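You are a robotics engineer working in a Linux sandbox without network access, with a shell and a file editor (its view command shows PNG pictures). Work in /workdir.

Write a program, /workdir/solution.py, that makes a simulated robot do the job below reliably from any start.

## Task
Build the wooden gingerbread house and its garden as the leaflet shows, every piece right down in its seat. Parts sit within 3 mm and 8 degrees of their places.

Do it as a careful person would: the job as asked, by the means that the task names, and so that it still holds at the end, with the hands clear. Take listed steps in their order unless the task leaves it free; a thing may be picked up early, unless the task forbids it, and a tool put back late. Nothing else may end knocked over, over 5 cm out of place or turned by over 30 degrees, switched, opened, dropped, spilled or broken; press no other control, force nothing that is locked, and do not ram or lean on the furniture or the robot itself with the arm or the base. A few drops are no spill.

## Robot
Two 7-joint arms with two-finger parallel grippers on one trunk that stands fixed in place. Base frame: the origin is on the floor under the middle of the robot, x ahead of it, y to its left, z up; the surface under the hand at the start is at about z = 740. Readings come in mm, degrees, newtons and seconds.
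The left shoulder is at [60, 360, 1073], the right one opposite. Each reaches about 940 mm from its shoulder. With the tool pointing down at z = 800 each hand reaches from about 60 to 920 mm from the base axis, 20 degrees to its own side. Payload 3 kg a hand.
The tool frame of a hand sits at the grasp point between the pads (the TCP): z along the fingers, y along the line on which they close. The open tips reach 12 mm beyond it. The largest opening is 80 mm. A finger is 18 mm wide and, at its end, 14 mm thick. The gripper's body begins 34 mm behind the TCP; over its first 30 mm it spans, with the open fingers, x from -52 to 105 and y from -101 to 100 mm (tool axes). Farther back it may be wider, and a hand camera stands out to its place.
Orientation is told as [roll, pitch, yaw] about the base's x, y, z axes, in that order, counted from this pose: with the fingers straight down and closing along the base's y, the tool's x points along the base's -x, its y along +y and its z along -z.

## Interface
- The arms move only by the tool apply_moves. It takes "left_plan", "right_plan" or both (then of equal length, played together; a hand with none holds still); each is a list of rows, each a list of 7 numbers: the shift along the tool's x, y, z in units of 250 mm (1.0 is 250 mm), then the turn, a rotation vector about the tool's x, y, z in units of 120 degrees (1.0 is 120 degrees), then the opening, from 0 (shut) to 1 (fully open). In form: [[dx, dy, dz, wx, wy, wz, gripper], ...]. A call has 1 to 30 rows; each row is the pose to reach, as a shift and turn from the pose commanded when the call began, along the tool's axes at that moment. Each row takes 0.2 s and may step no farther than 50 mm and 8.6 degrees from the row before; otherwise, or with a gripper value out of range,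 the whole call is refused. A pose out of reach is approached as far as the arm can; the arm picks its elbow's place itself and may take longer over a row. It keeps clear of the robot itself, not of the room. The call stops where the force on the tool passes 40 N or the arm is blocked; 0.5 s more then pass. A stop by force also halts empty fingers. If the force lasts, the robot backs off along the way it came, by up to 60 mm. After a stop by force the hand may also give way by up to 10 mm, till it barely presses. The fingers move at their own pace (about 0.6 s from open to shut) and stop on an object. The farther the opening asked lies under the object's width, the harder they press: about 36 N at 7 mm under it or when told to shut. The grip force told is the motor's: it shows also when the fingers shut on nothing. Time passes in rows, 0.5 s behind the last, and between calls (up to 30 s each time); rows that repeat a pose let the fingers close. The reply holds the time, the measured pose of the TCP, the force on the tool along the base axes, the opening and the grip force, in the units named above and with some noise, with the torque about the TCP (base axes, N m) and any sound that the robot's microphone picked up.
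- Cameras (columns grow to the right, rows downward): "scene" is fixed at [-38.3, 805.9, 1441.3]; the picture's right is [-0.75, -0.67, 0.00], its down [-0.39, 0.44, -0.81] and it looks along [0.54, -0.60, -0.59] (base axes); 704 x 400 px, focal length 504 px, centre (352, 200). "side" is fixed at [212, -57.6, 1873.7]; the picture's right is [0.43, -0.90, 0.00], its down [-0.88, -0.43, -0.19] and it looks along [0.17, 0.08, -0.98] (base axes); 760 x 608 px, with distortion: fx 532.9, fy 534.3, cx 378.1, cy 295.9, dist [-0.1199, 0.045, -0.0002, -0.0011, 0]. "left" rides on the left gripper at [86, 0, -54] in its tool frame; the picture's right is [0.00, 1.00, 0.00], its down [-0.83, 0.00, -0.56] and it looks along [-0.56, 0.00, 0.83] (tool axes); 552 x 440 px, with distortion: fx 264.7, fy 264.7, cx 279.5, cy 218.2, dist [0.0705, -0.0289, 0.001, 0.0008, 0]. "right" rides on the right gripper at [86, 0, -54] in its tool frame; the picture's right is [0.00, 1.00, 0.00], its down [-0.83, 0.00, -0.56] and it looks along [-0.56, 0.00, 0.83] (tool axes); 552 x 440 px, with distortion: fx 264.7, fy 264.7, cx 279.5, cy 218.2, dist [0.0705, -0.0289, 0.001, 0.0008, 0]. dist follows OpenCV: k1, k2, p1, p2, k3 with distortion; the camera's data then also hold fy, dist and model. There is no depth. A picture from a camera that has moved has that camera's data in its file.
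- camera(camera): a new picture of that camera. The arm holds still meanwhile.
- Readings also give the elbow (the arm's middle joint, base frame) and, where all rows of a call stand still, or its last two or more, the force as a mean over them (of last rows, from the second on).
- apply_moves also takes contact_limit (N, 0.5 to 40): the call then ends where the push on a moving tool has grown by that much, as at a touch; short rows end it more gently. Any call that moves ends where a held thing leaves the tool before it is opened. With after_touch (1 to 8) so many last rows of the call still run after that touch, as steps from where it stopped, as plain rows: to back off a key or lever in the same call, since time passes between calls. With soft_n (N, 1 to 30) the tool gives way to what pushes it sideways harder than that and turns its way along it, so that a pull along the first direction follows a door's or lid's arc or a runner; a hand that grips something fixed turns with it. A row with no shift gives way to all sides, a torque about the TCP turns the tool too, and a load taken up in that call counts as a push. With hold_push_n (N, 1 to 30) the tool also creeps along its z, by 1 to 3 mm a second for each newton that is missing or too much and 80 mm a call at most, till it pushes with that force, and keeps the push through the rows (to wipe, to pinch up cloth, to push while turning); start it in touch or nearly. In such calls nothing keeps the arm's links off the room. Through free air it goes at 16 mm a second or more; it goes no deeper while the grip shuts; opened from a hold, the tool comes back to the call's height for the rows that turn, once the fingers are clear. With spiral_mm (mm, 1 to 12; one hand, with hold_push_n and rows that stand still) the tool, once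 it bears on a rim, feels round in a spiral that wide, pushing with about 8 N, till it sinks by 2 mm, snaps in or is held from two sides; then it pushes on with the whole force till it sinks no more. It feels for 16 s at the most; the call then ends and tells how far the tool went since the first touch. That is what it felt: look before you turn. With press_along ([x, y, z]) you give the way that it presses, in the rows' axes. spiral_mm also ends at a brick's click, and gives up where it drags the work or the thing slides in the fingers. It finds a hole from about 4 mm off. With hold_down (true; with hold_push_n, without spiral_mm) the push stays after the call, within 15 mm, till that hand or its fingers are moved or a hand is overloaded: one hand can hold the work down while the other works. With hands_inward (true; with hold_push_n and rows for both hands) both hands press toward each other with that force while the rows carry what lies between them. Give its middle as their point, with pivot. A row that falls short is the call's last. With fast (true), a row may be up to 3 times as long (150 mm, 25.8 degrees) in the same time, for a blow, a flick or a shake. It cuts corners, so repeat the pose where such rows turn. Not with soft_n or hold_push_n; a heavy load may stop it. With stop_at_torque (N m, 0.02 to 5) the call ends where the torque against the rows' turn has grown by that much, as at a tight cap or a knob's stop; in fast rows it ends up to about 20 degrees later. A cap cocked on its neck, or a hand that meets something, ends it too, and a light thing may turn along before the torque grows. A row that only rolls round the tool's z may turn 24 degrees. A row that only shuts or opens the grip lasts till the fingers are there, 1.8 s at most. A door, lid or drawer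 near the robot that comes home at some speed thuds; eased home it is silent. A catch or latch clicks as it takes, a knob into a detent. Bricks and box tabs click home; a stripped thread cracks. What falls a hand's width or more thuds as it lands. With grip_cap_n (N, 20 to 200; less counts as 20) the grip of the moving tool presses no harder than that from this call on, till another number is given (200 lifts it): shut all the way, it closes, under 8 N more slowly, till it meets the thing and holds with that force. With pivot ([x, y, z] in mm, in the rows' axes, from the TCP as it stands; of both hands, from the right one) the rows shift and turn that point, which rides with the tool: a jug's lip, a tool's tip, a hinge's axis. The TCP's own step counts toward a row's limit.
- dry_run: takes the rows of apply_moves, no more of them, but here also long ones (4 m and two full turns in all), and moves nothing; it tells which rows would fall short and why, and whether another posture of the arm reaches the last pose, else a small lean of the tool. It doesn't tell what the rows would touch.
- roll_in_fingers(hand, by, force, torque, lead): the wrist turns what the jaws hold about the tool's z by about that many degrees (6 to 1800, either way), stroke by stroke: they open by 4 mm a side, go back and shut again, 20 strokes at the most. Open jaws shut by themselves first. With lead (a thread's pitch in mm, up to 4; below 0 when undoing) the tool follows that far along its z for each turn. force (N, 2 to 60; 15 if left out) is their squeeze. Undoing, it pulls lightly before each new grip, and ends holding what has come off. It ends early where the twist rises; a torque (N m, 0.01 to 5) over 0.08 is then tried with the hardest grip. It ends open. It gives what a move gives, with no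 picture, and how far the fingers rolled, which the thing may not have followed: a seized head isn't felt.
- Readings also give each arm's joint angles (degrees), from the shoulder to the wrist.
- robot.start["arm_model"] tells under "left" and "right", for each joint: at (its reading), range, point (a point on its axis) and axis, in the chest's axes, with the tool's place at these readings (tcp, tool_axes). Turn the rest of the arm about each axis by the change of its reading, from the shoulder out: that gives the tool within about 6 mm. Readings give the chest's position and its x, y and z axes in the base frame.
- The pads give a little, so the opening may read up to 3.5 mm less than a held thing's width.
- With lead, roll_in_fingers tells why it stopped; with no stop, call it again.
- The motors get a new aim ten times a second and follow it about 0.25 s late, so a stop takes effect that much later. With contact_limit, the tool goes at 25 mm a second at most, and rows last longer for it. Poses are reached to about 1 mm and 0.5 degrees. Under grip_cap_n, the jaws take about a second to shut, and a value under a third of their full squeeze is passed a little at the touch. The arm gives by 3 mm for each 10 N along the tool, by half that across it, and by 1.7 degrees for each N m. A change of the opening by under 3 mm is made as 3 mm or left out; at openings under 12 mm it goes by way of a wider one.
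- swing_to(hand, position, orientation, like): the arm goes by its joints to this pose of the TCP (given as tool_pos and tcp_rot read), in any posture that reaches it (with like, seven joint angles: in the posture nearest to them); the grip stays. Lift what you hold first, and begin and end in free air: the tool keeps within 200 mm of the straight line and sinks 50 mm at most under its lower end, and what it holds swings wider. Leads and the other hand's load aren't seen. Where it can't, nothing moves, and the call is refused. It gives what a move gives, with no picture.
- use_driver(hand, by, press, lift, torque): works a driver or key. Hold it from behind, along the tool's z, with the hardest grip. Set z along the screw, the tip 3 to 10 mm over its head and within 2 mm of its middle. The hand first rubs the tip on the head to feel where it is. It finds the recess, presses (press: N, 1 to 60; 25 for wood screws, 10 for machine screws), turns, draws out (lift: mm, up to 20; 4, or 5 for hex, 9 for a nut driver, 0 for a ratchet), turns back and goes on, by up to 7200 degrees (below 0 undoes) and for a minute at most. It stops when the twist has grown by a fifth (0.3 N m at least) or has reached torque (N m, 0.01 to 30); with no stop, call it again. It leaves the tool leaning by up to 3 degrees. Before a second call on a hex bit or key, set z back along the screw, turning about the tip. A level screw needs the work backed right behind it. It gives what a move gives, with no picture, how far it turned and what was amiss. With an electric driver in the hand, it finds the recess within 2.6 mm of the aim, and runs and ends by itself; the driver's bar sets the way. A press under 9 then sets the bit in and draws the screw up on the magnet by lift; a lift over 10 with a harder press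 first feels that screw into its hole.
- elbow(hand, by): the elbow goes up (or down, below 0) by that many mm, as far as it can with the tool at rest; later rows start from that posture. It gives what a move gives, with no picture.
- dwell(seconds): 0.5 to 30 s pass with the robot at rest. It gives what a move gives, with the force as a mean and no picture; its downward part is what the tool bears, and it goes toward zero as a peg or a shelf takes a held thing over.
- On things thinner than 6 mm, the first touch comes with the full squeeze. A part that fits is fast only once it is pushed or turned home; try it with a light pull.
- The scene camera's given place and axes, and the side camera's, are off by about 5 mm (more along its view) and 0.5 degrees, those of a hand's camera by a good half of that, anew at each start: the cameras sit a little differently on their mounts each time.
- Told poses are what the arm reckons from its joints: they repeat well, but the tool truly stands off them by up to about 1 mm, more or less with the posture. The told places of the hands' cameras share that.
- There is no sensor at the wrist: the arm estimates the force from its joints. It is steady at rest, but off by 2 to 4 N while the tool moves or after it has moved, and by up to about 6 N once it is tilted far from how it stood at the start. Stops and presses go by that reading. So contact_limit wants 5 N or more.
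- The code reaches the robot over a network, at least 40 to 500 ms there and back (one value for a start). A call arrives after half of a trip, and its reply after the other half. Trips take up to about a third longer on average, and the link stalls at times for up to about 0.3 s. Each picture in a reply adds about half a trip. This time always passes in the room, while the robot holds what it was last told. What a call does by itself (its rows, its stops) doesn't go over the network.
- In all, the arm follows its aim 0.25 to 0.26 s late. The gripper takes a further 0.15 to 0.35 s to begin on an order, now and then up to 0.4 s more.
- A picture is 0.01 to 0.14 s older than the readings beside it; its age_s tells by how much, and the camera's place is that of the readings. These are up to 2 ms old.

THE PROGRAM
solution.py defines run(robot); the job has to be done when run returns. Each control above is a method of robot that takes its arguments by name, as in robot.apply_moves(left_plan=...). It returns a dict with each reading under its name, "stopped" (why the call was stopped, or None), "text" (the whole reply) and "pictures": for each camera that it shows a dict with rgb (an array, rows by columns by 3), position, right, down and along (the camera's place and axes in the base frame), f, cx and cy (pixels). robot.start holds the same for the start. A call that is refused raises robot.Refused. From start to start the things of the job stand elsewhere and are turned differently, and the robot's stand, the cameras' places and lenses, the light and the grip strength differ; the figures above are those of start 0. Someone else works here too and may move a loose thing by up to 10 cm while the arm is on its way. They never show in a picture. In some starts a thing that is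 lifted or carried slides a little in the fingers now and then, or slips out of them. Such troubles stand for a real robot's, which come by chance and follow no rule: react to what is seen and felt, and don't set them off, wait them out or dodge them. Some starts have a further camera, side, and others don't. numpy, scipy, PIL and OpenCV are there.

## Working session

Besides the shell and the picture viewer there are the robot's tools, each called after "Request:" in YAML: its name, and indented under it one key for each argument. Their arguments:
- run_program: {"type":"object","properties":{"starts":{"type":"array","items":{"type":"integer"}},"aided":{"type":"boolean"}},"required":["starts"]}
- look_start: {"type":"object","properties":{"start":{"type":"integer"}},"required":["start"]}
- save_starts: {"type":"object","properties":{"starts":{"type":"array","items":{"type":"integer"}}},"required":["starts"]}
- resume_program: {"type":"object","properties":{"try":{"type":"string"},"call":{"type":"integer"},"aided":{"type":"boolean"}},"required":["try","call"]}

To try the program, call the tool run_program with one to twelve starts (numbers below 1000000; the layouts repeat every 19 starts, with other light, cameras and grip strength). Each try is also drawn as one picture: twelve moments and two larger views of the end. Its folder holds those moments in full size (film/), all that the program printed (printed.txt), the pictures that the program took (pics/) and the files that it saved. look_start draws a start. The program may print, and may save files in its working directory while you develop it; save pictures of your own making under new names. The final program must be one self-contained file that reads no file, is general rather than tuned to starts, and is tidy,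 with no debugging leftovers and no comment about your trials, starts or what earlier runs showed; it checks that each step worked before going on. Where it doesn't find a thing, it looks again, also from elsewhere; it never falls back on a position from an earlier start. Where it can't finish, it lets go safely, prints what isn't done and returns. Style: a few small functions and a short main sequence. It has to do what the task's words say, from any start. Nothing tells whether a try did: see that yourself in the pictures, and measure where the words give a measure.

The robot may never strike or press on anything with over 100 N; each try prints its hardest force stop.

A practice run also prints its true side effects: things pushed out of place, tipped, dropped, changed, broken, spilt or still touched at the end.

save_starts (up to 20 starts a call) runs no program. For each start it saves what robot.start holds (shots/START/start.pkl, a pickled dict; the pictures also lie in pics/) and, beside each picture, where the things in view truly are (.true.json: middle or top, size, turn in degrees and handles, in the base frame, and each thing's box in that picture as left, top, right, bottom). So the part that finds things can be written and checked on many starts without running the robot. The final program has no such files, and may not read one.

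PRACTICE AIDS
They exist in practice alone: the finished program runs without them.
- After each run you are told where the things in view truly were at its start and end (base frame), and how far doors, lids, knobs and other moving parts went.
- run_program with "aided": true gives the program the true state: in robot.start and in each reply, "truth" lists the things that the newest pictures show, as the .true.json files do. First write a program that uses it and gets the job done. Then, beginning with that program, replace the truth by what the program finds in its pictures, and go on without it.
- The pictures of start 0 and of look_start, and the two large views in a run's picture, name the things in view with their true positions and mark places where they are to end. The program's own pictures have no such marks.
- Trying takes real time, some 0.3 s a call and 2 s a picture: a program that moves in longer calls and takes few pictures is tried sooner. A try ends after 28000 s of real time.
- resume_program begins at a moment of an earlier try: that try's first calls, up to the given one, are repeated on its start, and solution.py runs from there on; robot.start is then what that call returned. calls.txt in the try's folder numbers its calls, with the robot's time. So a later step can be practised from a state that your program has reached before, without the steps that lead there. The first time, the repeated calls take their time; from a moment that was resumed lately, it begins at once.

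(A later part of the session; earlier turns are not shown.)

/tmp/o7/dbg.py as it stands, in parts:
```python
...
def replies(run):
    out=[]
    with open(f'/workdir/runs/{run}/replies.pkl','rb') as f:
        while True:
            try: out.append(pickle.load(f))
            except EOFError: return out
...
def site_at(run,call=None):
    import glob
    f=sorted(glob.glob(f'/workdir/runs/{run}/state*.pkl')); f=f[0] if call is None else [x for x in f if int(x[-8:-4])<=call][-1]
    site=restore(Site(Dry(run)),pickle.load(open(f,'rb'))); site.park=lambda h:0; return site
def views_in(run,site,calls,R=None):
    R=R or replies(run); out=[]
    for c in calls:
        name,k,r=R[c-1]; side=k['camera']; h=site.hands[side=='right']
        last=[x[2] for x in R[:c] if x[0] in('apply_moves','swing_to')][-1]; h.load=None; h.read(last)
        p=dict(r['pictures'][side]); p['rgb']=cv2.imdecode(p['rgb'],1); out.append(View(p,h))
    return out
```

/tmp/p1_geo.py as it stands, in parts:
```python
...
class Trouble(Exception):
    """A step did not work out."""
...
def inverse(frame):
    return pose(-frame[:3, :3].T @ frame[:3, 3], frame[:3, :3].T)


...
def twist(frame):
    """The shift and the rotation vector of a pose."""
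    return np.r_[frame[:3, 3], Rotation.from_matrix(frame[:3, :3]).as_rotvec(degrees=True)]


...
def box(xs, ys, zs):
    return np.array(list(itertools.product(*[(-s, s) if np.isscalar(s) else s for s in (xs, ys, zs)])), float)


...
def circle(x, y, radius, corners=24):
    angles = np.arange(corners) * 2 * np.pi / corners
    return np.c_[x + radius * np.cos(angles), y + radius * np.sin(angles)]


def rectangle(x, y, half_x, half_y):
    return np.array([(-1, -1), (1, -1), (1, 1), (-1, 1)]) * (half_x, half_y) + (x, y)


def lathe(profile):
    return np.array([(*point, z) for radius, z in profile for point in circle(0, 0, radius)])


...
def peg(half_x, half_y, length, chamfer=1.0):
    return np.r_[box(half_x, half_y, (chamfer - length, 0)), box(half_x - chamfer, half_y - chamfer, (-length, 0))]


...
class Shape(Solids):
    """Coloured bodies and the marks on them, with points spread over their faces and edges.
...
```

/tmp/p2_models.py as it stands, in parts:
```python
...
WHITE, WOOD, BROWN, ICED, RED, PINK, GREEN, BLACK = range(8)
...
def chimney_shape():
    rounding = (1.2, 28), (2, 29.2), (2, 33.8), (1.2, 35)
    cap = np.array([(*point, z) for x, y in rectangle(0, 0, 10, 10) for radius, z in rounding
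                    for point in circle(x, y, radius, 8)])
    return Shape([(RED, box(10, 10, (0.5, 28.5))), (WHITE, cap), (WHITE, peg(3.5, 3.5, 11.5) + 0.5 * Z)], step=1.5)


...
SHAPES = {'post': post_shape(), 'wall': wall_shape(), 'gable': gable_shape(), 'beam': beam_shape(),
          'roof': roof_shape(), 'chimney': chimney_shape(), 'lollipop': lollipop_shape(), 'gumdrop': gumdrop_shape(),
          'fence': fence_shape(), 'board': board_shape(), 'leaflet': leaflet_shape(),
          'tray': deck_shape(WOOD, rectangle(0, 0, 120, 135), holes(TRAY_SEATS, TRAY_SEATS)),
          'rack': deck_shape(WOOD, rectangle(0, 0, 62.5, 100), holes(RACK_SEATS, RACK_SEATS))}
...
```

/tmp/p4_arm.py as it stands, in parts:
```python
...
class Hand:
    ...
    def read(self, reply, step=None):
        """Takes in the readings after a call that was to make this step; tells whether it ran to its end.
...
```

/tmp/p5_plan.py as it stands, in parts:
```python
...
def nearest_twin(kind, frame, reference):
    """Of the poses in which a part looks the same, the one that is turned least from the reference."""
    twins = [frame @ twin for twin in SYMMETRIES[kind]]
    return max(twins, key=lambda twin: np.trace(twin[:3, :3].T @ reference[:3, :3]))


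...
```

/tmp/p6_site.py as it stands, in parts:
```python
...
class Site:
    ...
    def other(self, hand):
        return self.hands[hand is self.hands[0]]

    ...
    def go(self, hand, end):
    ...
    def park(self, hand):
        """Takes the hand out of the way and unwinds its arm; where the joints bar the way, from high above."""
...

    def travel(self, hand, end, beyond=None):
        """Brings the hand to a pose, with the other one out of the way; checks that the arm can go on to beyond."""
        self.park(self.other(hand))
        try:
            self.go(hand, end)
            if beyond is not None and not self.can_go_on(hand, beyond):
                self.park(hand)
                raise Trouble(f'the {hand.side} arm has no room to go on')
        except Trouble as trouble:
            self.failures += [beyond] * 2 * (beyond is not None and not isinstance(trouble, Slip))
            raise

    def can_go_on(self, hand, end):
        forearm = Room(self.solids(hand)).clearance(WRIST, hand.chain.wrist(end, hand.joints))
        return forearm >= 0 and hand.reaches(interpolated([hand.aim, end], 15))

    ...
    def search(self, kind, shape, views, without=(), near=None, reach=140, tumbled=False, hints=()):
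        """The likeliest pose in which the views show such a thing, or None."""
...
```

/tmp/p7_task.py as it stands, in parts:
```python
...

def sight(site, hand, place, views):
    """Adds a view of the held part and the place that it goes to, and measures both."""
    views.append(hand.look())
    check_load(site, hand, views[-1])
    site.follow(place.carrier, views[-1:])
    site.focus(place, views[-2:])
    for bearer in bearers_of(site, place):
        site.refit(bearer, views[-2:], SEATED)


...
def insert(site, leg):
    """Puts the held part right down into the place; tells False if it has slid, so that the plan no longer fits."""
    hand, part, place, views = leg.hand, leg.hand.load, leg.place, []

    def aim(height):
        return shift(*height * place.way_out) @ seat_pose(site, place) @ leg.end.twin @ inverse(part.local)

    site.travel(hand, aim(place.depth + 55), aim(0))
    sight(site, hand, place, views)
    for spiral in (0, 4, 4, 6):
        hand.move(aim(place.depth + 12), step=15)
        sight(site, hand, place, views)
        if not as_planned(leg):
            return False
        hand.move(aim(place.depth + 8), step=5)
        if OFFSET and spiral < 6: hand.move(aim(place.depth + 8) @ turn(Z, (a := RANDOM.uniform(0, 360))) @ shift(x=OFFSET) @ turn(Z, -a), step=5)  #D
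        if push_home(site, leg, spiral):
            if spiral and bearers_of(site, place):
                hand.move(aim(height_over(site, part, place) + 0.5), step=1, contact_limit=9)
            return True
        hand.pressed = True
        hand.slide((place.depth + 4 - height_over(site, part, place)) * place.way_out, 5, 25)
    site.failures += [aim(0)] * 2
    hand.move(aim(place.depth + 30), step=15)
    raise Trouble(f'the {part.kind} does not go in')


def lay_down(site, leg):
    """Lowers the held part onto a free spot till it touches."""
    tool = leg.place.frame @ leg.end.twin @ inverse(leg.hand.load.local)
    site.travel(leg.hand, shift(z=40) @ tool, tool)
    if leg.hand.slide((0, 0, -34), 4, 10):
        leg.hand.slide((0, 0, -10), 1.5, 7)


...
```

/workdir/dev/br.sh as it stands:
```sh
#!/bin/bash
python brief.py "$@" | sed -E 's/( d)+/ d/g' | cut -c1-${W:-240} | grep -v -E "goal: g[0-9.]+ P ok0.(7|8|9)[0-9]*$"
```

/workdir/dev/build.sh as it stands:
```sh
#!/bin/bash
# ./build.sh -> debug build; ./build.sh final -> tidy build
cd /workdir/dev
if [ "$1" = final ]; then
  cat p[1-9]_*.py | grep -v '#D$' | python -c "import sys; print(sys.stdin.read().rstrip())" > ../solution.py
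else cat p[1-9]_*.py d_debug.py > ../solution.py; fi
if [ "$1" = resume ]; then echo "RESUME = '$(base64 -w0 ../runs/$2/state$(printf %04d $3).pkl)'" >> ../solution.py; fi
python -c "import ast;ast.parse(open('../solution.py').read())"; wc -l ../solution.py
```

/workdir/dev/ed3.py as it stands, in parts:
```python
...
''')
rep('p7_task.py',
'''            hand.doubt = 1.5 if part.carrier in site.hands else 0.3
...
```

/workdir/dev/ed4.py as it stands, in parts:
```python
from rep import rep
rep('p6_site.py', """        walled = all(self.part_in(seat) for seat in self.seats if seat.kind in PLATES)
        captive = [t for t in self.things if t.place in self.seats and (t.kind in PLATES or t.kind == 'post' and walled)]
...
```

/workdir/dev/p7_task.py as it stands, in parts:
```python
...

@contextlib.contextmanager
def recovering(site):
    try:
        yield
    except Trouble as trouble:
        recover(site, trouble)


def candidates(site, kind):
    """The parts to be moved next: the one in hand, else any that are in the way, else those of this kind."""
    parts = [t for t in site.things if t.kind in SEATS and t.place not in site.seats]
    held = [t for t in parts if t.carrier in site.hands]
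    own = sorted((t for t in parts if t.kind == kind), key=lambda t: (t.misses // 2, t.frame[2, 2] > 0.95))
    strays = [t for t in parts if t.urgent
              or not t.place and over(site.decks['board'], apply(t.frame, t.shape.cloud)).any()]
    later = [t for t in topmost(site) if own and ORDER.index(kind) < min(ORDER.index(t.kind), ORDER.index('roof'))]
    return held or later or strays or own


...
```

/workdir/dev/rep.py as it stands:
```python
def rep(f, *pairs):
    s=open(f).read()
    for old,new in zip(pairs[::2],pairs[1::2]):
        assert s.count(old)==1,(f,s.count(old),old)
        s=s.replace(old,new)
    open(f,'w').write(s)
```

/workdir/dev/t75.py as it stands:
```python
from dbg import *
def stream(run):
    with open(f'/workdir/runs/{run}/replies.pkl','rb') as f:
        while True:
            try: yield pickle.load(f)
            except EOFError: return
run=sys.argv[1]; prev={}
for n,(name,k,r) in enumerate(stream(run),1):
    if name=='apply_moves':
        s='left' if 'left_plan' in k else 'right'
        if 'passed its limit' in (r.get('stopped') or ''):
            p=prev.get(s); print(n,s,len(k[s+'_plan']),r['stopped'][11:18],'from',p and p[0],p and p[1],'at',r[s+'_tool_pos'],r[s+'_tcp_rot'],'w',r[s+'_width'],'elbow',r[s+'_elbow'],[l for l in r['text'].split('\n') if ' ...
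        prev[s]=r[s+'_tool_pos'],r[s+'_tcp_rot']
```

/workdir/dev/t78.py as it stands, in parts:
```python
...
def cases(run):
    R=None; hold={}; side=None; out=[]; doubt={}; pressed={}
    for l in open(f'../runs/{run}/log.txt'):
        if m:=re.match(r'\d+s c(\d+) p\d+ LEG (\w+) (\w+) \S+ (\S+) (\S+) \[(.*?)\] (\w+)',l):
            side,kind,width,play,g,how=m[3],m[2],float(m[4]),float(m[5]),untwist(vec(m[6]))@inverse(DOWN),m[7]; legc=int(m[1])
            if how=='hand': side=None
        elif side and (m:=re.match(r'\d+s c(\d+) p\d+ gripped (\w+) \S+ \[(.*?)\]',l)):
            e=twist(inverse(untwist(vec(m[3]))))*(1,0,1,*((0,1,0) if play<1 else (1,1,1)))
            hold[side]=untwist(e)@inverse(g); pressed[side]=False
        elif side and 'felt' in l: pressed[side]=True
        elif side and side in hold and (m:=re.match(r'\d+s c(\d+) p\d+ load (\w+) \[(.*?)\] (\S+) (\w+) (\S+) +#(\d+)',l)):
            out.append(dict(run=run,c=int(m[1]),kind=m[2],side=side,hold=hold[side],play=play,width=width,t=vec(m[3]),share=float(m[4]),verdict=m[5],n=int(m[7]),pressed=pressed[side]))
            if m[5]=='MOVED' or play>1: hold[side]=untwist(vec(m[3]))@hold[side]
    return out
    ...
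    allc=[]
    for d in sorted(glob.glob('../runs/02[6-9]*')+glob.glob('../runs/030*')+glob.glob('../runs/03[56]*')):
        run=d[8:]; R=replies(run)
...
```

```bash
cd /workdir/dev; cat > ed5.py <<'EOF'
from rep import rep
rep('p2_models.py', """    rounding = (1.2, 28), (2, 29.2), (2, 33.8), (1.2, 35)
    cap = np.array([(*point, z) for x, y in rectangle(0, 0, 10, 10) for radius, z in rounding
                    for point in circle(x, y, radius, 8)])
""", """    ball = lathe([(1.7 * np.cos(angle), 1.7 * np.sin(angle)) for angle in np.radians(range(-90, 91, 30))], 12)
    cap = np.concatenate([ball + corner for corner in box(10.3, 10.3, (29.7, 33.3))])
""")
rep('p6_site.py', """    def travel(self, hand, end, beyond=None):
        \"\"\"Brings the hand to a pose, with the other one out of the way; checks that the arm can go on to beyond.\"\"\"
        self.park(self.other(hand))
        try:
            self.go(hand, end)
            if beyond is not None and not self.can_go_on(hand, beyond):
                self.park(hand)
                raise Trouble(f'the {hand.side} arm has no room to go on')
        except Trouble as trouble:
            self.failures += [beyond] * 2 * (beyond is not None and not isinstance(trouble, Slip))
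            raise
""", """    @contextlib.contextmanager
    def trying(self, tool):
        \"\"\"Notes this pose of the tool as one to avoid if there is trouble on the way to it.\"\"\"
        try:
            yield
        except Trouble as trouble:
            self.failures += [tool] * 2 * (tool is not None and not isinstance(trouble, Slip))
            raise

    def travel(self, hand, end, beyond=None):
        \"\"\"Brings the hand to a pose, with the other one out of the way; checks that the arm can go on to beyond.\"\"\"
        self.park(self.other(hand))
        with self.trying(beyond):
            self.go(hand, end)
            if beyond is not None and not self.can_go_on(hand, beyond):
                self.park(hand)
                raise Trouble(f'the {hand.side} arm has no room to go on')
""")
EOF
python ed5.py; sed -n 1,52p p2_models.py
cat > t82.py <<'EOF'
from dbg import *
import dbg,glob,re
def old():
    rounding = (1.2, 28), (2, 29.2), (2, 33.8), (1.2, 35)
    cap = np.array([(*point, z) for x, y in rectangle(0, 0, 10, 10) for radius, z in rounding for point in circle(x, y, radius, 8)])
    return Shape([(RED, box(10, 10, (0.5, 28.5))), (WHITE, cap), (WHITE, peg(3.5, 3.5, 11.5) + 0.5 * Z)], step=1.5)
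V={'old':old(),'new':SHAPES['chimney']}; print(len(V['new'].edges))
runs=sorted(glob.glob('../runs/02[6-8]*')+glob.glob('../runs/030*')+glob.glob('../runs/03[56]*'))[int(sys.argv[1])::2]
for d in runs:
    run=d[8:]; R=replies(run); log=open(d+'/log.txt').read()
    c1=int(re.search(r'c(\d+) p\d+ search chimney',log)[1])
    site=site_at(run); views=views_in(run,site,[c for c in range(1,c1+1) if R[c-1][0]=='camera'],R)
    ch=[t for t in site.things if t.kind=='chimney']
    if not ch: print(run,'none'); continue
    ch=ch[0]; s=run; out=[]; dbg.note=lambda *a,**k:out.append(a)
    for name,sh in V.items():
        SHAPES['chimney']=sh; f=site.search('chimney',sh,views,[ch])
        s+=f"  {name} {[x[2] for x in out[-1][2]]} "+('None' if f is None else str(twist(inverse(nearest_twin('chimney',ch.frame,f))@f).round(1)))
    print(s.replace('np.float64',''),flush=True)
EOF
(OMP_NUM_THREADS=1 python t82.py 0 > /tmp/a.txt 2>&1 &  OMP_NUM_THREADS=1 python t82.py 1 > /tmp/b.txt 2>&1; wait); cat /tmp/a.txt /tmp/b.txt | tr -d '()'
```

```text
# ---------------------------------------------------------------- the kit

TABLE_Z = 740.0
DECK = 18.0                     # thickness of the base board, the tray and the rack
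SLOPE = 35.0                    # of the roof
WHITE, WOOD, BROWN, ICED, RED, PINK, GREEN, BLACK = range(8)
CHROMAS = np.array([            # of these colours: log r/g and log b/g against the table's top, and their spread
    (0.2, -0.21, 0.1), (0.36, -0.46, 0.1), (0.6, -0.62, 0.16), (0.44, -0.32, 0.17),
    (1.1, -0.27, 0.32), (0.7, 0.0, 0.3), (-0.55, -0.55, 0.32)])
HALF_TURNS = [turn(Z, a) for a in (0, 180)]
QUARTER_TURNS = [turn(Z, a) for a in (0, 90, 180, 270)]
FACES = [turn(Z, a) @ shift(y=-3) @ turn(X, 90) for a in (0, 180)]


def mirrored(corners):
    return [corners, corners * (-1, 1, 1)]


def post_shape():
    column = np.r_[box((3.4, 10), (3.4, 10), (0, 68.5)), box((4.9, 10), (4.9, 10), (0, 70))]
    return Shape([(WHITE, box(5, 5, (0, 70))), (WHITE, peg(6, 6, 12))]
                 + [(WHITE, apply(quarter, column)) for quarter in QUARTER_TURNS])


def wall_shape():
    plate = slab([(-37.5, 0), (37.5, 0), (39.5, 2), (39.5, 86), (-39.5, 86), (-39.5, 2)])
    dots = [circle(x, z, 2.4, 8) for x in np.arange(-4, 5) * 7.0 for z in (7.5, 77)]
    window = rectangle(0, 45, 19.8, 17.4)
    return Shape([(BROWN, plate)], [(face, mark, 1) for face in FACES for mark in [*dots, window]])


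def gable_shape():
    bodies = [slab([(-47.5, 0), (47.5, 0), (49.5, 2), (49.5, 72), (-49.5, 72), (-49.5, 2)]), box(7.4, 3, (72, 119.3))]
    bodies += mirrored(slab([(7.4, 72), (86.6, 72), (7.4, 127.5)]))
    bodies += mirrored(slab([(77.6, 72), (90, 72), (90, 81.2), (83.1, 86), (77.6, 78.3)]))
    dots = [circle(side * (14.1 + 7.05 * k), 117.5 - 4.93 * k, 2.4, 8) for k in range(9) for side in (-1, 1)]
    dots += [circle(0, 84.5, 12.2), circle(-30, 30, 4, 12), circle(30, 30, 4, 12)]
    return Shape([(BROWN, body) for body in bodies], [(face, mark, 1) for face in FACES for mark in dots])


def beam_shape():
    keel = np.r_[box(7, 41.5, (-3, 0)), box(7, 39.5, (-6, 0))]
    return Shape([(WHITE, box(7, 60, (0, 20))), (WHITE, keel)], [(shift(z=20), rectangle(0, 0, 3.85, 3.85), -1)])


def roof_shape():
    keel = np.r_[box(30, 41.5, (-3, 0)), box(30, 39.5, (-6, 0))]
    rings = [(shift(z=6), circle(x, y, radius, 16), sign) for x in np.arange(-31.5, 32, 21) for y in range(-50, 51, 20)
             for radius, sign in ((9.5, 1), (8.1, -1))]
    return Shape([(ICED, box(42, 60, (0, 6))), (ICED, keel), (RED, dome(9, 6, 26))], rings, 2.5)


Traceback most recent call last:
  File "/workdir/dev/t82.py", line 1, in <module>
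    from dbg import *
  File "/workdir/dev/dbg.py", line 7, in <module>
    if os.path.existsf'/workdir/dev/{f}.py': execcompileopenf'/workdir/dev/{f}.py'.read,f'/workdir/dev/{f}.py','exec'
                                               ~~~~^^^^^^^^^^^^^^^^^^^^^^^^^^^^^^^^^^^^^^^^^^^^^^^^^^^^^^^^^^^^^^^^^^^^^^^^^^^^
  File "/workdir/dev/p2_models.py", line 117, in <module>
    'roof': roof_shape, 'chimney': chimney_shape, 'lollipop': lollipop_shape, 'gumdrop': gumdrop_shape,
                                     ~~~~~~~~~~~~~^^
  File "/workdir/dev/p2_models.py", line 54, in chimney_shape
    ball = lathe[1.7 * np.cosangle, 1.7 * np.sinangle for angle in np.radiansrange-90, 91, 30], 12
TypeError: lathe takes 1 positional argument but 2 were given
Traceback most recent call last:
  File "/workdir/dev/t82.py", line 1, in <module>
    from dbg import *
  File "/workdir/dev/dbg.py", line 7, in <module>
    if os.path.existsf'/workdir/dev/{f}.py': execcompileopenf'/workdir/dev/{f}.py'.read,f'/workdir/dev/{f}.py','exec'
                                               ~~~~^^^^^^^^^^^^^^^^^^^^^^^^^^^^^^^^^^^^^^^^^^^^^^^^^^^^^^^^^^^^^^^^^^^^^^^^^^^^
  File "/workdir/dev/p2_models.py", line 117, in <module>
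    'roof': roof_shape, 'chimney': chimney_shape, 'lollipop': lollipop_shape, 'gumdrop': gumdrop_shape,
                                     ~~~~~~~~~~~~~^^
  File "/workdir/dev/p2_models.py", line 54, in chimney_shape
    ball = lathe[1.7 * np.cosangle, 1.7 * np.sinangle for angle in np.radiansrange-90, 91, 30], 12
TypeError: lathe takes 1 positional argument but 2 were given
```

```bash
cd /workdir/dev; sed -n 60,133p p1_geo.py; sed -n 196,220p p1_geo.py
```

```text
def untwist(six):
    return shift(*six[:3]) @ turn(six[3:], 1)


def unit(vectors):
    return vectors / (np.linalg.norm(vectors, axis=-1, keepdims=True) + 1e-12)


def dot(a, b):
    return np.einsum('...i,...i->...', a, b)


def box(xs, ys, zs):
    return np.array(list(itertools.product(*[(-s, s) if np.isscalar(s) else s for s in (xs, ys, zs)])), float)


def slab(outline, half=3.0):
    """A plate with this outline in x and z."""
    return np.array([(x, y, z) for x, z in outline for y in (-half, half)], float)


def circle(x, y, radius, corners=24):
    angles = np.arange(corners) * 2 * np.pi / corners
    return np.c_[x + radius * np.cos(angles), y + radius * np.sin(angles)]


def rectangle(x, y, half_x, half_y):
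    return np.array([(-1, -1), (1, -1), (1, 1), (-1, 1)]) * (half_x, half_y) + (x, y)


def lathe(profile):
    return np.array([(*point, z) for radius, z in profile for point in circle(0, 0, radius)])


def dome(radius, foot, top):
    return lathe([(radius, foot)] + [(radius * np.cos(a), top - radius + radius * np.sin(a))
                                     for a in np.radians([0, 18, 36, 54, 72, 86])])


def peg(half_x, half_y, length, chamfer=1.0):
    return np.r_[box(half_x, half_y, (chamfer - length, 0)), box(half_x - chamfer, half_y - chamfer, (-length, 0))]


class Solids:
    """A union of convex bodies, each given by its corners."""

    def __init__(self, bodies):
        self.hulls = [ConvexHull(corners) for corners in bodies]
        planes = [np.unique(hull.equations.round(5) + 0.0, axis=0) for hull in self.hulls]
        self.planes = np.concatenate(planes)
        self.first = np.cumsum([0] + [len(p) for p in planes[:-1]])
        self.corners = np.concatenate([hull.points[hull.vertices] for hull in self.hulls])
        self.middle = (self.corners.min(0) + self.corners.max(0)) / 2
        self.radius = np.linalg.norm(self.corners - self.middle, axis=1).max()

    def distances(self, points):
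        """Each point's distance from each body, below zero inside."""
        return np.maximum.reduceat(points @ self.planes[:, :3].T + self.planes[:, 3], self.first, axis=1)

    def entry(self, eye, points, margin=-0.15):
        """After what share of the way from the eye to each point these bodies, grown by the margin, are met; else 1."""
        rays = points - eye
        share = np.clip(dot(self.middle - eye, rays) / dot(rays, rays), 0, 1)
        near = np.linalg.norm(eye + rays * share[:, None] - self.middle, axis=1) < self.radius + 3
        rate = rays[near] @ self.planes[:, :3].T + 1e-9
        cross = -(self.planes[:, :3] @ eye + self.planes[:, 3] - margin) / rate
        enter = np.maximum.reduceat(np.where(rate < 0, cross, 0), self.first, axis=1)
        leave = np.minimum.reduceat(np.where(rate > 0, cross, 1), self.first, axis=1)
        result = np.ones(len(points))
        result[near] = np.where(enter < leave, enter, 1).min(1, initial=1)
        return result


            beyond = points + 0.3 * unit(other - face * dot(face, other)[:, None])
            keep &= (self._others(k, beyond - 0.1 * face) > 0) | (self._others(k, beyond + 0.1 * face) < 0)
        return points[keep], tangents[keep], left[keep], right[keep], np.zeros(keep.sum())

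    def _mark_points(self, frame, outline, sign):
        corners = apply(frame, np.c_[outline, np.zeros(len(outline))])
        rows = [sample for a, b in zip(corners, np.roll(corners, -1, 0)) for sample in self._along(a, b)]
        points, tangents = map(np.array, zip(*rows))
        normals = np.tile(frame[:3, 2], (len(points), 1))
        return points, tangents, normals, normals, np.full(len(points), float(sign))


class Assembly(Shape):
    """Shapes that move as one, each given with its pose in the whole."""

    def __init__(self, members):
        Solids.__init__(self, [apply(frame, hull.points) for shape, frame in members for hull in shape.hulls])
        self.colour = members[0][0].colour
        for names, carry in ((('points', 'edges', 'cloud'), apply),
                             (('normals', 'tangents', 'left', 'right'), lambda frame, rows: rows @ frame[:3, :3].T),
                             (('colours', 'signs', 'steps'), lambda frame, rows: rows)):
            for name in names:
                setattr(self, name, np.concatenate([carry(frame, getattr(shape, name)) for shape, frame in members]))
```

```bash
cd /workdir/dev; cat > ed6.py <<'EOF'
from rep import rep
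rep('p1_geo.py', """def lathe(profile):
    return np.array([(*point, z) for radius, z in profile for point in circle(0, 0, radius)])
""", """def lathe(profile, corners=24):
    return np.array([(*point, z) for radius, z in profile for point in circle(0, 0, radius, corners)])
""")
EOF
python ed6.py
(OMP_NUM_THREADS=1 python t82.py 0 > /tmp/a.txt 2>&1 &  OMP_NUM_THREADS=1 python t82.py 1 > /tmp/b.txt 2>&1; wait); cat /tmp/a.txt /tmp/b.txt | tr -d '()'
```

```text
804
026_start22  old [0.37, 0.37, 0.37, 0.36] [-0.  -0.1 -0.  -0.2  0.1  0. ]  new [0.39, 0.39, 0.39, 0.38] [-0.  -0.1  0.3 -0.3  0.1  0. ]
026_start25  old [0.74, 0.73, 0.73, 0.73] [ 0.  -0.  -0.1  0.  -0.  -0. ]  new [0.73, 0.69, 0.69, 0.69] [-0.   0.  -0.  -0.   0.  -0.3]
027_start27  old [0.65, 0.65, 0.65, 0.65] [-0.   0.  -0.   0.3  0.1 -0. ]  new [0.63, 0.63, 0.63, 0.63] [-0.1  0.1 -0.   0.3  0.1 -0. ]
027_start29  old [0.66, 0.66, 0.66, 0.66] [-0.  -0.  -0.  -0.   0.1  0. ]  new [0.67, 0.67, 0.67, 0.67] [ 0.  -0.   0.2 -0.2  0.1  0. ]
028_start31  old [0.93, 0.93, 0.93, 0.93] [-0.  -0.   0.  -0.   0.   0.7]  new [0.86, 0.85, 0.85, 0.85] [-0.   0.   0.1 -0.  -0.   0.1]
028_start33  old [0.82, 0.82, 0.82, 0.82] [-0. -0. -0.  0. -0.  0.]  new [0.81, 0.81, 0.77, 0.77] [ 0.  -0.   0.1  0.  -0.   0.4]
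030_start35  old [0.75, 0.74, 0.73, 0.72] [-0.  -0.  -0.   0.  -0.   1.2]  new [0.68, 0.64, 0.64, -0.0] [ 0.   0.1  0.3 -0.   0.   0.4]
030_start37  old [0.88, 0.86, 0.85, 0.84] [-0.  -0.  -0.  -0.  -0.   0.1]  new [0.77, 0.77, 0.75, 0.72] [ 0.1 -0.1 -0.1 -0.   0.   0.9]
035_start38  old [0.81, 0.81, 0.81, 0.8] [ 0.   0.  -0.  -0.   0.   0.9]  new [0.77, 0.76, 0.72, 0.71] [ 0.  -0.  -0.   0.   0.   0.2]
035_start54  old [0.69, 0.69, 0.69, 0.69] [ 0.   0.   0.  -0.   0.   0.3]  new [0.68, 0.65, 0.62, 0.61] [ 0.   0.1  0.2 -0.   0.   0.2]
036_start40  old [0.97, 0.95, 0.95, 0.95] [ 0.   0.   0.  -0.  -0.   0.3]  new [0.85, 0.85, 0.85, 0.84] [-0.  -0.   0.1  0.  -0.  -1.4]
036_start42  old [0.9, 0.9, 0.89, 0.89] [ 0.  -0.   0.  -0.  -0.  -0.2]  new [0.86, 0.85, 0.84, 0.83] [-0.  -0.1  0.1  0.   0.   0.4]
804
026_start24  old [0.81, 0.8, 0.8, 0.8] [-0.  -0.   0.  -0.   0.  -0.5]  new [0.7, 0.7, 0.69, 0.69] [ 0.  -0.1  0.  -0.   0.  -0.7]
026_start26  old [0.95, 0.95, 0.94, 0.93] [-0.   0.  -0.   0.   0.  -0.1]  new [0.87, 0.87, 0.87, 0.85] [ 0.1  0.1  0.1  0.1  0.  -0. ]
027_start28  old [0.84, 0.84, 0.84, 0.84] [ 0. -0.  0. -0.  0.  0.]  new [0.74, 0.74, 0.73, 0.72] [-0.1  0.  -0.  -0.  -0.   0.6]
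027_start30  old [0.77, 0.77, 0.77, 0.77] [-0.  -0.  -0.  -0.  -0.  -0.4]  new [0.69, 0.69, 0.68, 0.67] [-0.1 -0.1  0.1  0.  -0.  -0.4]
028_start32  old [0.82, 0.82, 0.82, 0.82] [-0. -0. -0. -0.  0.  0.]  new [0.78, 0.77, 0.77, 0.77] [ 0.3  0.   0.3 -0.  -0.1  0.1]
028_start34  old [0.99, 0.98, 0.98, 0.98] [-0.  -0.  -0.  -0.  -0.   0.3]  new [0.93, 0.91, 0.91, 0.89] [-0. -0.  0.  0. -0.  0.]
030_start36  old [0.54, 0.54, 0.54, 0.54] [ 0.  -0.   0.  -0.1  0.1  0. ]  new [0.57, 0.57, 0.57, 0.57] [-0.  -0.   0.2 -0.1  0.1  0. ]
030_start50  old [0.95, 0.95, 0.95, 0.95] [ 0.   0.   0.   0.  -0.  -0.1]  new [0.89, 0.88, 0.87, 0.87] [ 0.  -0.   0.  -0.   0.  -0.1]
035_start39  old [0.86, 0.86, 0.83, 0.82] [ 0.  -0.   0.   0.   0.   0.1]  new [0.75, 0.75, 0.75, 0.75] [ 0.   0.   0.1  0.  -0.   0.2]
035_start55  old [0.53, 0.53, 0.53, 0.23] [-0.  -0.   0.   0.   0.1 -0. ]  new [0.57, 0.57, 0.57, 0.56] [-0.1  0.   0.1 -0.1  0.1  0. ]
036_start41  old [0.39, 0.39, 0.39, 0.38] [ 0.  -0.1  0.  -0.3  0.1  0. ]  new [0.4, 0.4, 0.4, 0.4] [ 0.1 -0.1  0.3 -0.2  0.1  0. ]
036_start73  old [0.73, 0.7, 0.69, 0.68] [-0.  -0.  -0.  -0.  -0.  -0.3]  new [0.64, 0.63, 0.62, 0.62] [-0.   0.   0.1 -0.   0.   0.8]
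```

```bash
cd /workdir/dev; cat > ed7.py <<'EOF'
s=open('p7_task.py').read()
a=s.index("    sight(site, hand, place, views)\n    for spiral in (0, 4, 4, 6):")
b=s.index("def lay_down")
body=s[a:b].replace("    site.failures += [aim(0)] * 2\n","")
body=''.join('    '+l if l.strip() else l for l in body.splitlines(True))
open('p7_task.py','w').write(s[:a]+"    with site.trying(aim(0)):\n"+body+s[b:])
EOF
python ed7.py; grep -n "^def insert" -A32 p7_task.py; W=420 ./br.sh 036_start73 036_start40 036_start41 036_start42; for r in 036_start73 036_start40 036_start41 036_start42; do OMP_NUM_THREADS=1 python t75.py $r; done
```

```text
195:def insert(site, leg):
196-    """Puts the held part right down into the place; tells False if it has slid, so that the plan no longer fits."""
197-    hand, part, place, views = leg.hand, leg.hand.load, leg.place, []
198-
199-    def aim(height):
200-        return shift(*height * place.way_out) @ seat_pose(site, place) @ leg.end.twin @ inverse(part.local)
201-
202-    site.travel(hand, aim(place.depth + 55), aim(0))
203-    with site.trying(aim(0)):
204-        sight(site, hand, place, views)
205-        for spiral in (0, 4, 4, 6):
206-            hand.move(aim(place.depth + 12), step=15)
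207-            sight(site, hand, place, views)
208-            if not as_planned(leg):
209-                return False
210-            hand.move(aim(place.depth + 8), step=5)
211-            if OFFSET and spiral < 6: hand.move(aim(place.depth + 8) @ turn(Z, (a := RANDOM.uniform(0, 360))) @ shift(x=OFFSET) @ turn(Z, -a), step=5)  #D
212-            if push_home(site, leg, spiral):
213-                if spiral and bearers_of(site, place):
214-                    hand.move(aim(height_over(site, part, place) + 0.5), step=1, contact_limit=9)
215-                return True
216-            hand.pressed = True
217-            hand.slide((place.depth + 4 - height_over(site, part, place)) * place.way_out, 5, 25)
218-        hand.move(aim(place.depth + 30), step=15)
219-        raise Trouble(f'the {part.kind} does not go in')
220-
221-
222-def lay_down(site, leg):
223-    """Lowers the held part onto a free spot till it touches."""
224-    tool = leg.place.frame @ leg.end.twin @ inverse(leg.hand.load.local)
225-    site.travel(leg.hand, shift(z=40) @ tool, tool)
226-    if leg.hand.slide((0, 0, -34), 4, 10):
227-        leg.hand.slide((0, 0, -10), 1.5, 7)
== 036_start73
c293 gable l c0.0 w6 goal: g5.8 M[0,0,11,0,0,0]
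c313 gable l c0.0 w6 goal: P ok0.89
c394 roof r c2.7 w18 goal: g16.9 [c412 apply_moves stopped in row 7 (right hand): the held thing left the too] !!c412 the roof slipped out of the fingers S(roof [382,284,756] z1.0 1.14 #152) S(roof [383,284,756] z1.0 1.11 #155)
c456 roof r c2.7 w18 goal: g16.9 M[0,0,2,-1,-1,-2] P ok0.93
c552 lollipop r c0.2 w10 goal: g9.4 P ok0.92 d
c619 gumdrop l c13.5 w18 goal: g16.9 M[-3,0,2,0,0,0]
c641 gumdrop l c6.0 w18 goal: P ok0.91/6
c676 gumdrop r c2.1 w18 goal: g16.6 x F11.47 P ok0.8
c717 gumdrop l c2.3 w18 goal: g16.9 x F10.99 x F11.11 @ F-0.39 ok0.79
c754 fence l c2.5 w56 goal: g55.4 x F6.32 ok0.76
c790 fence r c3.8 w56 goal: g55.4 x F12.6 P ok0.84
1514s c872 p165 END cpu 285.5 wall 1459.75 rss 635
== 036_start40
c73 post l c0.0 w20 goal: g19.8 [c88 apply_moves stopped in row 15 (left hand): the held thing left the too] !!c88 the post slipped out of the fingers S(post [667,99,769] z0.0 1.12 #27) S(post [667,99,768] z0.0 1.13 #29)
c126 post l c12.1 w20 hand: g19.5 g19.8
c162 post r c0.7 w20 goal: P ok0.8
c237 post r c0.0 w20 goal: g19.8 [c250 apply_moves stopped in row 2 (right hand): the held thing left the too] !!c250 the post slipped out of the fingers S(post [600,-384,787] z1.0 1.01 #84) S(post [600,-384,787] z1.0 1.0 #86)
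c441 beam l c0.0 w14 goal: g13.8 x F3.81 M[1,0,-1,0,-5,0]
c470 beam l c0.0 w14 goal: x F4.06 M[0,0,0,0,-5,0] x F3.3 ok0.93
c497 roof r c2.7 w18 goal: g17.1 [c514 apply_moves stopped in row 6 (right hand): the held thing left the too] !!c514 the roof slipped out of the fingers S(roof [450,224,756] z1.0 1.09 #183) S(roof [450,224,756] z1.0 1.08 #186)
c556 roof l c2.7 w18 goal: g17.0 M[0,0,1,0,-2,2] P ok0.91
c617 chimney l c0.1 w24 goal: g23.4 P ok0.77/7
c727 gumdrop r c32.8 w8 hand: g6.6 g17.0
c766 gumdrop l c19.9 w18 hole: P ok0.71
c788 gumdrop r c13.8 w18 goal: g16.9 M[-3,0,2,0,0,0]
c810 gumdrop r c6.1 w18 goal: M[2,0,-1,0,0,0] P ok0.71
c826 gumdrop r c21.1 w18 hole: g16.8 [c841 apply_moves stopped in row 13 (right hand): the held thing left the to] !!c841 the gumdrop slipped out of the fingers S(gumdrop [495,-325,774] z0.99 0.91 #289) S(gumdrop [495,-326,774] z1.0 0.85 #291)
c884 gumdrop r c14.5 w18 goal: g16.9 M[-3,0,2,0,0,0]
c906 gumdrop r c6.3 w18 goal: P ok0.87/5
c1030 fence r c3.3 w56 goal: g55.7 x F1.77 ok0.78
1703s c1105 p227 END cpu 362.11 wall 1702.52 rss 647
== 036_start41
c71 gumdrop r c0.0 w18 hole: g16.7 M[-1,0,3,0,0,0]
c91 gumdrop r c0.0 w18 hole: P ok0.8
c319 gable l c0.0 w6 goal: g5.7 M[0,0,11,0,0,0]
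c339 gable l c0.0 w6 goal: P ok0.79
c355 beam l c0.0 w14 goal: S(beam [436,-163,747] z-0.0 1.14 #132)
c366 beam r c14.8 w26 hand: S(beam [449,-116,753] z1.0 1.45 #135)
c479 chimney r c8.4 w24 goal: g23.6 M[0,0,0,-1,9,-3]
c496 chimney r c4.3 w24 goal: x F11.17 x F11.41 F11.13 x F3.89 F2.62 ok0.37/6 !!c550 the chimney did not stay in its place S(chimney [659,-36,880] z0.49 0.06 #211) S(chimney [660,-44,893] z-0.5 0.49 #221) S(chimney [660,-44,893] z-0.49 0.57 #224)
c603 chimney l c10.0 w24 goal: g23.6 M[-4,0,2,0,2,0]
c618 chimney l c5.9 w24 goal: S(board [691,-71,819] z1.0 0.0 #234) !!c625 the board is not where it was d [c629 apply_moves stopped in row 10 (left hand): the held thing left the too] [c629 ['heard: thud, thud']]
c630 chimney l c5.8 w24 goal: !!c632 the chimney slipped out of the fingers S(chimney [763,87,751] z0.05 0.76 #243) S(chimney [763,87,751] z0.05 0.93 #245)
c668 chimney l c13.8 w46 spot: g46.0
c692 chimney l c5.6 w24 goal: g23.6 [c705 apply_moves stopped in row 5 (left hand): the held thing left the tool] !!c705 the chimney slipped out of the fingers S(chimney [506,339,751] z0.06 1.0 #255) S(chimney [506,339,751] z0.07 1.02 #257)
c746 chimney l c5.8 w24 goal: g23.6 P ok0.69/5
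c792 lollipop r c0.5 w10 goal: g9.7 x F-0.24 ok0.81
c849 gumdrop r c26.7 w18 hole: g17.1 P ok0.78
c880 gumdrop r c20.7 w18 goal: g16.9 M[-3,0,3,0,0,0]
c902 gumdrop r c10.4 w18 goal: P ok0.8/6
c936 gumdrop l c13.5 w18 goal: S(gumdrop [443,-303,754] z1.0 0.46 #329) g16.8 M[-3,0,2,0,0,0]
c957 gumdrop l c6.3 w18 goal: P ok0.77/5
c1017 gumdrop r c2.0 w18 goal: g16.9 P ok0.88/6
c1094 fence r c3.4 w56 goal: g55.5 M[8,0,17,0,0,0]
c1116 fence r c0.7 w56 goal: x F4.16 ok0.87/7
1993s c1191 p247 END cpu 376.86 wall 1940.11 rss 574
== 036_start42
c398 chimney r c0.0 w24 goal: g23.2 P ok0.76/5
c500 gumdrop r c21.1 w8 hand: g6.8 g16.8
c537 gumdrop l c17.4 w18 hole: P ok0.76
c589 gumdrop r c9.8 w18 goal: g16.8 P ok0.78/5
c721 fence r c3.3 w56 goal: g55.6 x F0.63 ok0.79
1341s c790 p152 END cpu 220.58 wall 1219.29 rss 633
```

```bash
cd /workdir/dev; ./build.sh final; awk 'length>120' ../solution.py; cp ../solution.py final_a.py; grep -n "note(\|dump_state\|load_state\|OFFSET\|traceback\|pickle\|open(" ../solution.py; python - <<'EOF'
import ast,re
s=open('/workdir/solution.py').read(); t=ast.parse(s)
names=[n.name for n in ast.walk(t) if isinstance(n,(ast.FunctionDef,ast.ClassDef))]
names+=[x.id for n in t.body if isinstance(n,ast.Assign) for x in ast.walk(n) if isinstance(x,ast.Name) and isinstance(x.ctx,ast.Store)]
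names+=[a.name.split('.')[0] for n in t.body if isinstance(n,(ast.Import,ast.ImportFrom)) for a in n.names]
print([n for n in names if len(re.findall(r'\b'+n+r'\b',s))<2])
print(sorted([(n.end_lineno-n.lineno+1,n.name) for n in ast.walk(t) if isinstance(n,ast.FunctionDef)])[-10:])
EOF
```

```text
2286 ../solution.py
['run', 'numpy']
[(21, 'calibrate'), (21, 'fit'), (23, 'let_go'), (24, 'insert'), (24, 'route'), (28, 'match_edges'), (29, 'plan'), (31, 'likeness'), (35, 'check_load'), (37, 'search')]
```

Request:
run_program:
  starts: [43,44,45,46]
  aided: false

```text
start 43: the program ran to its end; ended at 1162 s after 864 calls; force stops 0; side effects: none; picture: runs/037_start43/film.png
truly, at the start (base frame, mm): snowy base board middle [525.0, 136.0, 749.0], turned 12.0 degrees; grooved corner post middle [478.0, -63.0, 787.0], turned -88.0 degrees; grooved corner post middle [479.0, -123.0, 787.0], turned -88.0 degrees; grooved corner post middle [481.0, -183.0, 787.0], turned -88.0 degrees; grooved corner post middle [483.0, -243.0, 787.0], turned -88.0 degrees; window wall middle [488.0, 409.0, 788.0], turned -98.0 degrees; window wall middle [538.0, 402.0, 788.0], turned -98.0 degrees; door gable middle [587.0, 395.0, 809.0], turned -98.0 degrees; door gable middle [637.0, 387.0, 809.0], turned -98.0 degrees; white ridge beam middle [285.0, 156.0, 753.0], turned 174.0 degrees; roof panel middle [313.0, 303.0, 756.0], turned 0.0 degrees; roof panel middle [441.0, 617.0, 756.0], turned -39.0 degrees; red chimney middle [449.0, -367.0, 763.0], turned 35.0 degrees; wooden lollipop middle [549.0, -101.0, 791.0], turned -88.0 degrees; wooden lollipop middle [552.0, -201.0, 791.0], turned -88.0 degrees; wooden gumdrop middle [617.0, -79.0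, 756.0], turned -1.0 degrees
truly, at the end (base frame, mm): snowy base board middle [525.0, 136.0, 749.0], turned 12.0 degrees; grooved corner post middle [455.0, 203.0, 787.0], turned -78.0 degrees; grooved corner post middle [563.0, 226.0, 787.0], turned -169.0 degrees; grooved corner post middle [473.0, 115.0, 787.0], turned -78.0 degrees; grooved corner post middle [581.0, 138.0, 787.0], turned -168.0 degrees; window wall middle [464.0, 160.0, 801.0], turned 102.0 degrees; window wall middle [572.0, 181.0, 801.0], turned -78.0 degrees; door gable middle [509.0, 215.0, 822.0], turned 12.0 degrees; door gable middle [528.0, 126.0, 822.0], turned 12.0 degrees; white ridge beam middle [519.0, 171.0, 883.0], turned -168.0 degrees; roof panel middle [567.0, 181.0, 868.0], turned 12.0 degrees; roof panel middle [470.0, 160.0, 868.0], turned -168.0 degrees; red chimney middle [519.0, 171.0, 908.0], turned -78.0 degrees; wooden lollipop middle [431.0, 71.0, 791.0], turned 12.0 degrees; wooden lollipop middle [638.0, 114.0, 791.0], turned -168.0 degrees; wooden gumdrop middle [568.0, 61.0, 762.0], turned -80.0 degrees
The house and its garden are built.

start 44: the program ran to its end; ended at 1075 s after 794 calls; force stops 0; side effects: none; picture: runs/037_start44/film.png
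truly, at the start (base frame, mm): snowy base board middle [535.0, -92.0, 749.0], turned -88.0 degrees; grooved corner post middle [548.0, -275.0, 787.0], turned -90.0 degrees; grooved corner post middle [548.0, -335.0, 787.0], turned -90.0 degrees; grooved corner post middle [548.0, -395.0, 787.0], turned -90.0 degrees; grooved corner post middle [548.0, -455.0, 787.0], turned -90.0 degrees; window wall middle [515.0, 162.0, 788.0], turned -77.0 degrees; window wall middle [564.0, 173.0, 788.0], turned -77.0 degrees; door gable middle [613.0, 185.0, 809.0], turned -77.0 degrees; door gable middle [661.0, 196.0, 809.0], turned -77.0 degrees; white ridge beam middle [378.0, -166.0, 753.0], turned -155.0 degrees; roof panel middle [376.0, 140.0, 756.0], turned -90.0 degrees; roof panel middle [518.0, 386.0, 756.0], turned -135.0 degrees; red chimney middle [706.0, -87.0, 763.0], turned -50.0 degrees; wooden lollipop middle [618.0, -315.0, 791.0], turned -90.0 degrees; wooden lollipop middle [618.0, -415.0, 791.0], turned -90.0 degrees; wooden gumdrop middle [469.0, -526.0, 756.0], turned 8.0 degrees
truly, at the end (base frame, mm): snowy base board middle [535.0, -92.0, 749.0], turned -88.0 degrees; grooved corner post middle [614.0, -35.0, 787.0], turned -88.0 degrees; grooved corner post middle [617.0, -145.0, 787.0], turned -180.0 degrees; grooved corner post middle [524.0, -38.0, 787.0], turned -88.0 degrees; grooved corner post middle [527.0, -148.0, 787.0], turned -179.0 degrees; window wall middle [570.0, -36.0, 801.0], turned -179.0 degrees; window wall middle [572.0, -147.0, 801.0], turned 2.0 degrees; door gable middle [616.0, -90.0, 822.0], turned -88.0 degrees; door gable middle [526.0, -92.0, 822.0], turned -89.0 degrees; white ridge beam middle [572.0,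 -91.0, 883.0], turned 92.0 degrees; roof panel middle [572.0, -141.0, 868.0], turned 92.0 degrees; roof panel middle [570.0, -42.0, 868.0], turned -88.0 degrees; red chimney middle [572.0, -91.0, 908.0], turned 91.0 degrees; wooden lollipop middle [487.0, 12.0, 791.0], turned 91.0 degrees; wooden lollipop middle [493.0, -199.0, 791.0], turned 92.0 degrees; wooden gumdrop middle [451.0, -67.0, 762.0], turned -126.0 degrees
The house and its garden are built.

start 45: the program ran to its end; ended at 1161 s after 819 calls; force stops 0; side effects: none; picture: runs/037_start45/film.png
truly, at the start (base frame, mm): snowy base board middle [677.0, -24.0, 749.0], turned -92.0 degrees; grooved corner post middle [638.0, -271.0, 787.0], turned -93.0 degrees; grooved corner post middle [635.0, -331.0, 787.0], turned -93.0 degrees; grooved corner post middle [631.0, -391.0, 787.0], turned -93.0 degrees; grooved corner post middle [628.0, -451.0, 787.0], turned -93.0 degrees; window wall middle [595.0, 263.0, 788.0], turned -93.0 degrees; window wall middle [645.0, 261.0, 788.0], turned -93.0 degrees; door gable middle [695.0, 258.0, 809.0], turned -93.0 degrees; door gable middle [745.0, 256.0, 809.0], turned -93.0 degrees; white ridge beam middle [428.0, -231.0, 753.0], turned 179.0 degrees; roof panel middle [473.0, 228.0, 756.0], turned -103.0 degrees; roof panel middle [553.0, 420.0, 756.0], turned 144.0 degrees; red chimney middle [508.0, -8.0, 763.0], turned -180.0 degrees; wooden lollipop middle [706.0, -316.0, 791.0], turned -93.0 degrees; wooden lollipop middle [700.0, -415.0, 791.0], turned -93.0 degrees; wooden gumdrop middle [856.0, -403.0, 756.0], turned 72.0 degrees
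truly, at the end (base frame, mm): snowy base board middle [677.0, -24.0, 749.0], turned -92.0 degrees; grooved corner post middle [759.0, 29.0, 787.0], turned 178.0 degrees; grooved corner post middle [756.0, -82.0, 787.0], turned 88.0 degrees; grooved corner post middle [669.0, 32.0, 787.0], turned 89.0 degrees; grooved corner post middle [666.0, -78.0, 787.0], turned 177.0 degrees; window wall middle [714.0, 30.0, 801.0], turned 178.0 degrees; window wall middle [711.0, -80.0, 801.0], turned -1.0 degrees; door gable middle [758.0, -26.0, 822.0], turned -92.0 degrees; door gable middle [668.0, -23.0, 822.0], turned 88.0 degrees; white ridge beam middle [712.0, -24.0, 883.0], turned -92.0 degrees; roof panel middle [712.0, -74.0, 868.0], turned -92.0 degrees; roof panel middle [715.0, 25.0, 868.0], turned 88.0 degrees; red chimney middle [712.0, -24.0, 908.0], turned 88.0 degrees; wooden lollipop middle [636.0, 84.0, 791.0], turned 88.0 degrees; wooden lollipop middle [629.0, -128.0, 791.0], turned 88.0 degrees; wooden gumdrop middle [595.0, 6.0, 762.0], turned 19.0 degrees
The house and its garden are built.

start 46: the program ran to its end; ended at 1309 s after 880 calls; force stops 0; side effects: none; picture: runs/037_start46/film.png
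truly, at the start (base frame, mm): snowy base board middle [601.0, 31.0, 749.0], turned -89.0 degrees; grooved corner post middle [631.0, -239.0, 787.0], turned -108.0 degrees; grooved corner post middle [612.0, -296.0, 787.0], turned -108.0 degrees; grooved corner post middle [593.0, -353.0, 787.0], turned -108.0 degrees; grooved corner post middle [574.0, -410.0, 787.0], turned -108.0 degrees; window wall middle [606.0, 339.0, 788.0], turned -94.0 degrees; window wall middle [656.0, 336.0, 788.0], turned -94.0 degrees; door gable middle [706.0, 332.0, 809.0], turned -94.0 degrees; door gable middle [756.0, 329.0, 809.0], turned -94.0 degrees; white ridge beam middle [409.0, 37.0, 753.0], turned -167.0 degrees; roof panel middle [465.0, 261.0, 756.0], turned 153.0 degrees; roof panel middle [501.0, 490.0, 756.0], turned -127.0 degrees; red chimney middle [624.0, -503.0, 751.0], turned -87.0 degrees; wooden lollipop middle [685.0, -299.0, 791.0], turned -108.0 degrees; wooden lollipop middle [653.0, -394.0, 791.0], turned -108.0 degrees; wooden gumdrop middle [443.0, -105.0, 756.0], turned -150.0 degrees
truly, at the end (base frame, mm): snowy base board middle [601.0, 31.0, 749.0], turned -89.0 degrees; grooved corner post middle [680.0, 87.0, 787.0], turned -179.0 degrees; grooved corner post middle [682.0, -23.0, 787.0], turned 1.0 degrees; grooved corner post middle [590.0, 86.0, 787.0], turned 1.0 degrees; grooved corner post middle [592.0, -24.0, 787.0], turned -89.0 degrees; window wall middle [635.0, 86.0, 801.0], turned -179.0 degrees; window wall middle [637.0, -23.0, 801.0], turned 1.0 degrees; door gable middle [681.0, 32.0, 822.0], turned -89.0 degrees; door gable middle [591.0, 31.0, 822.0], turned -89.0 degrees; white ridge beam middle [635.0, 31.0, 883.0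], turned -89.0 degrees; roof panel middle [637.0, -18.0, 868.0], turned 91.0 degrees; roof panel middle [635.0, 81.0, 868.0], turned 91.0 degrees; red chimney middle [635.0, 31.0, 908.0], turned 91.0 degrees; wooden lollipop middle [554.0, 136.0, 791.0], turned -89.0 degrees; wooden lollipop middle [558.0, -76.0, 791.0], turned -89.0 degrees; wooden gumdrop middle [554.0, 3.0, 762.0], turned -175.0 degrees
Trouble: the post slipped out of the fingers.
Trouble: the roof slipped out of the fingers.
The house and its garden are built.
```

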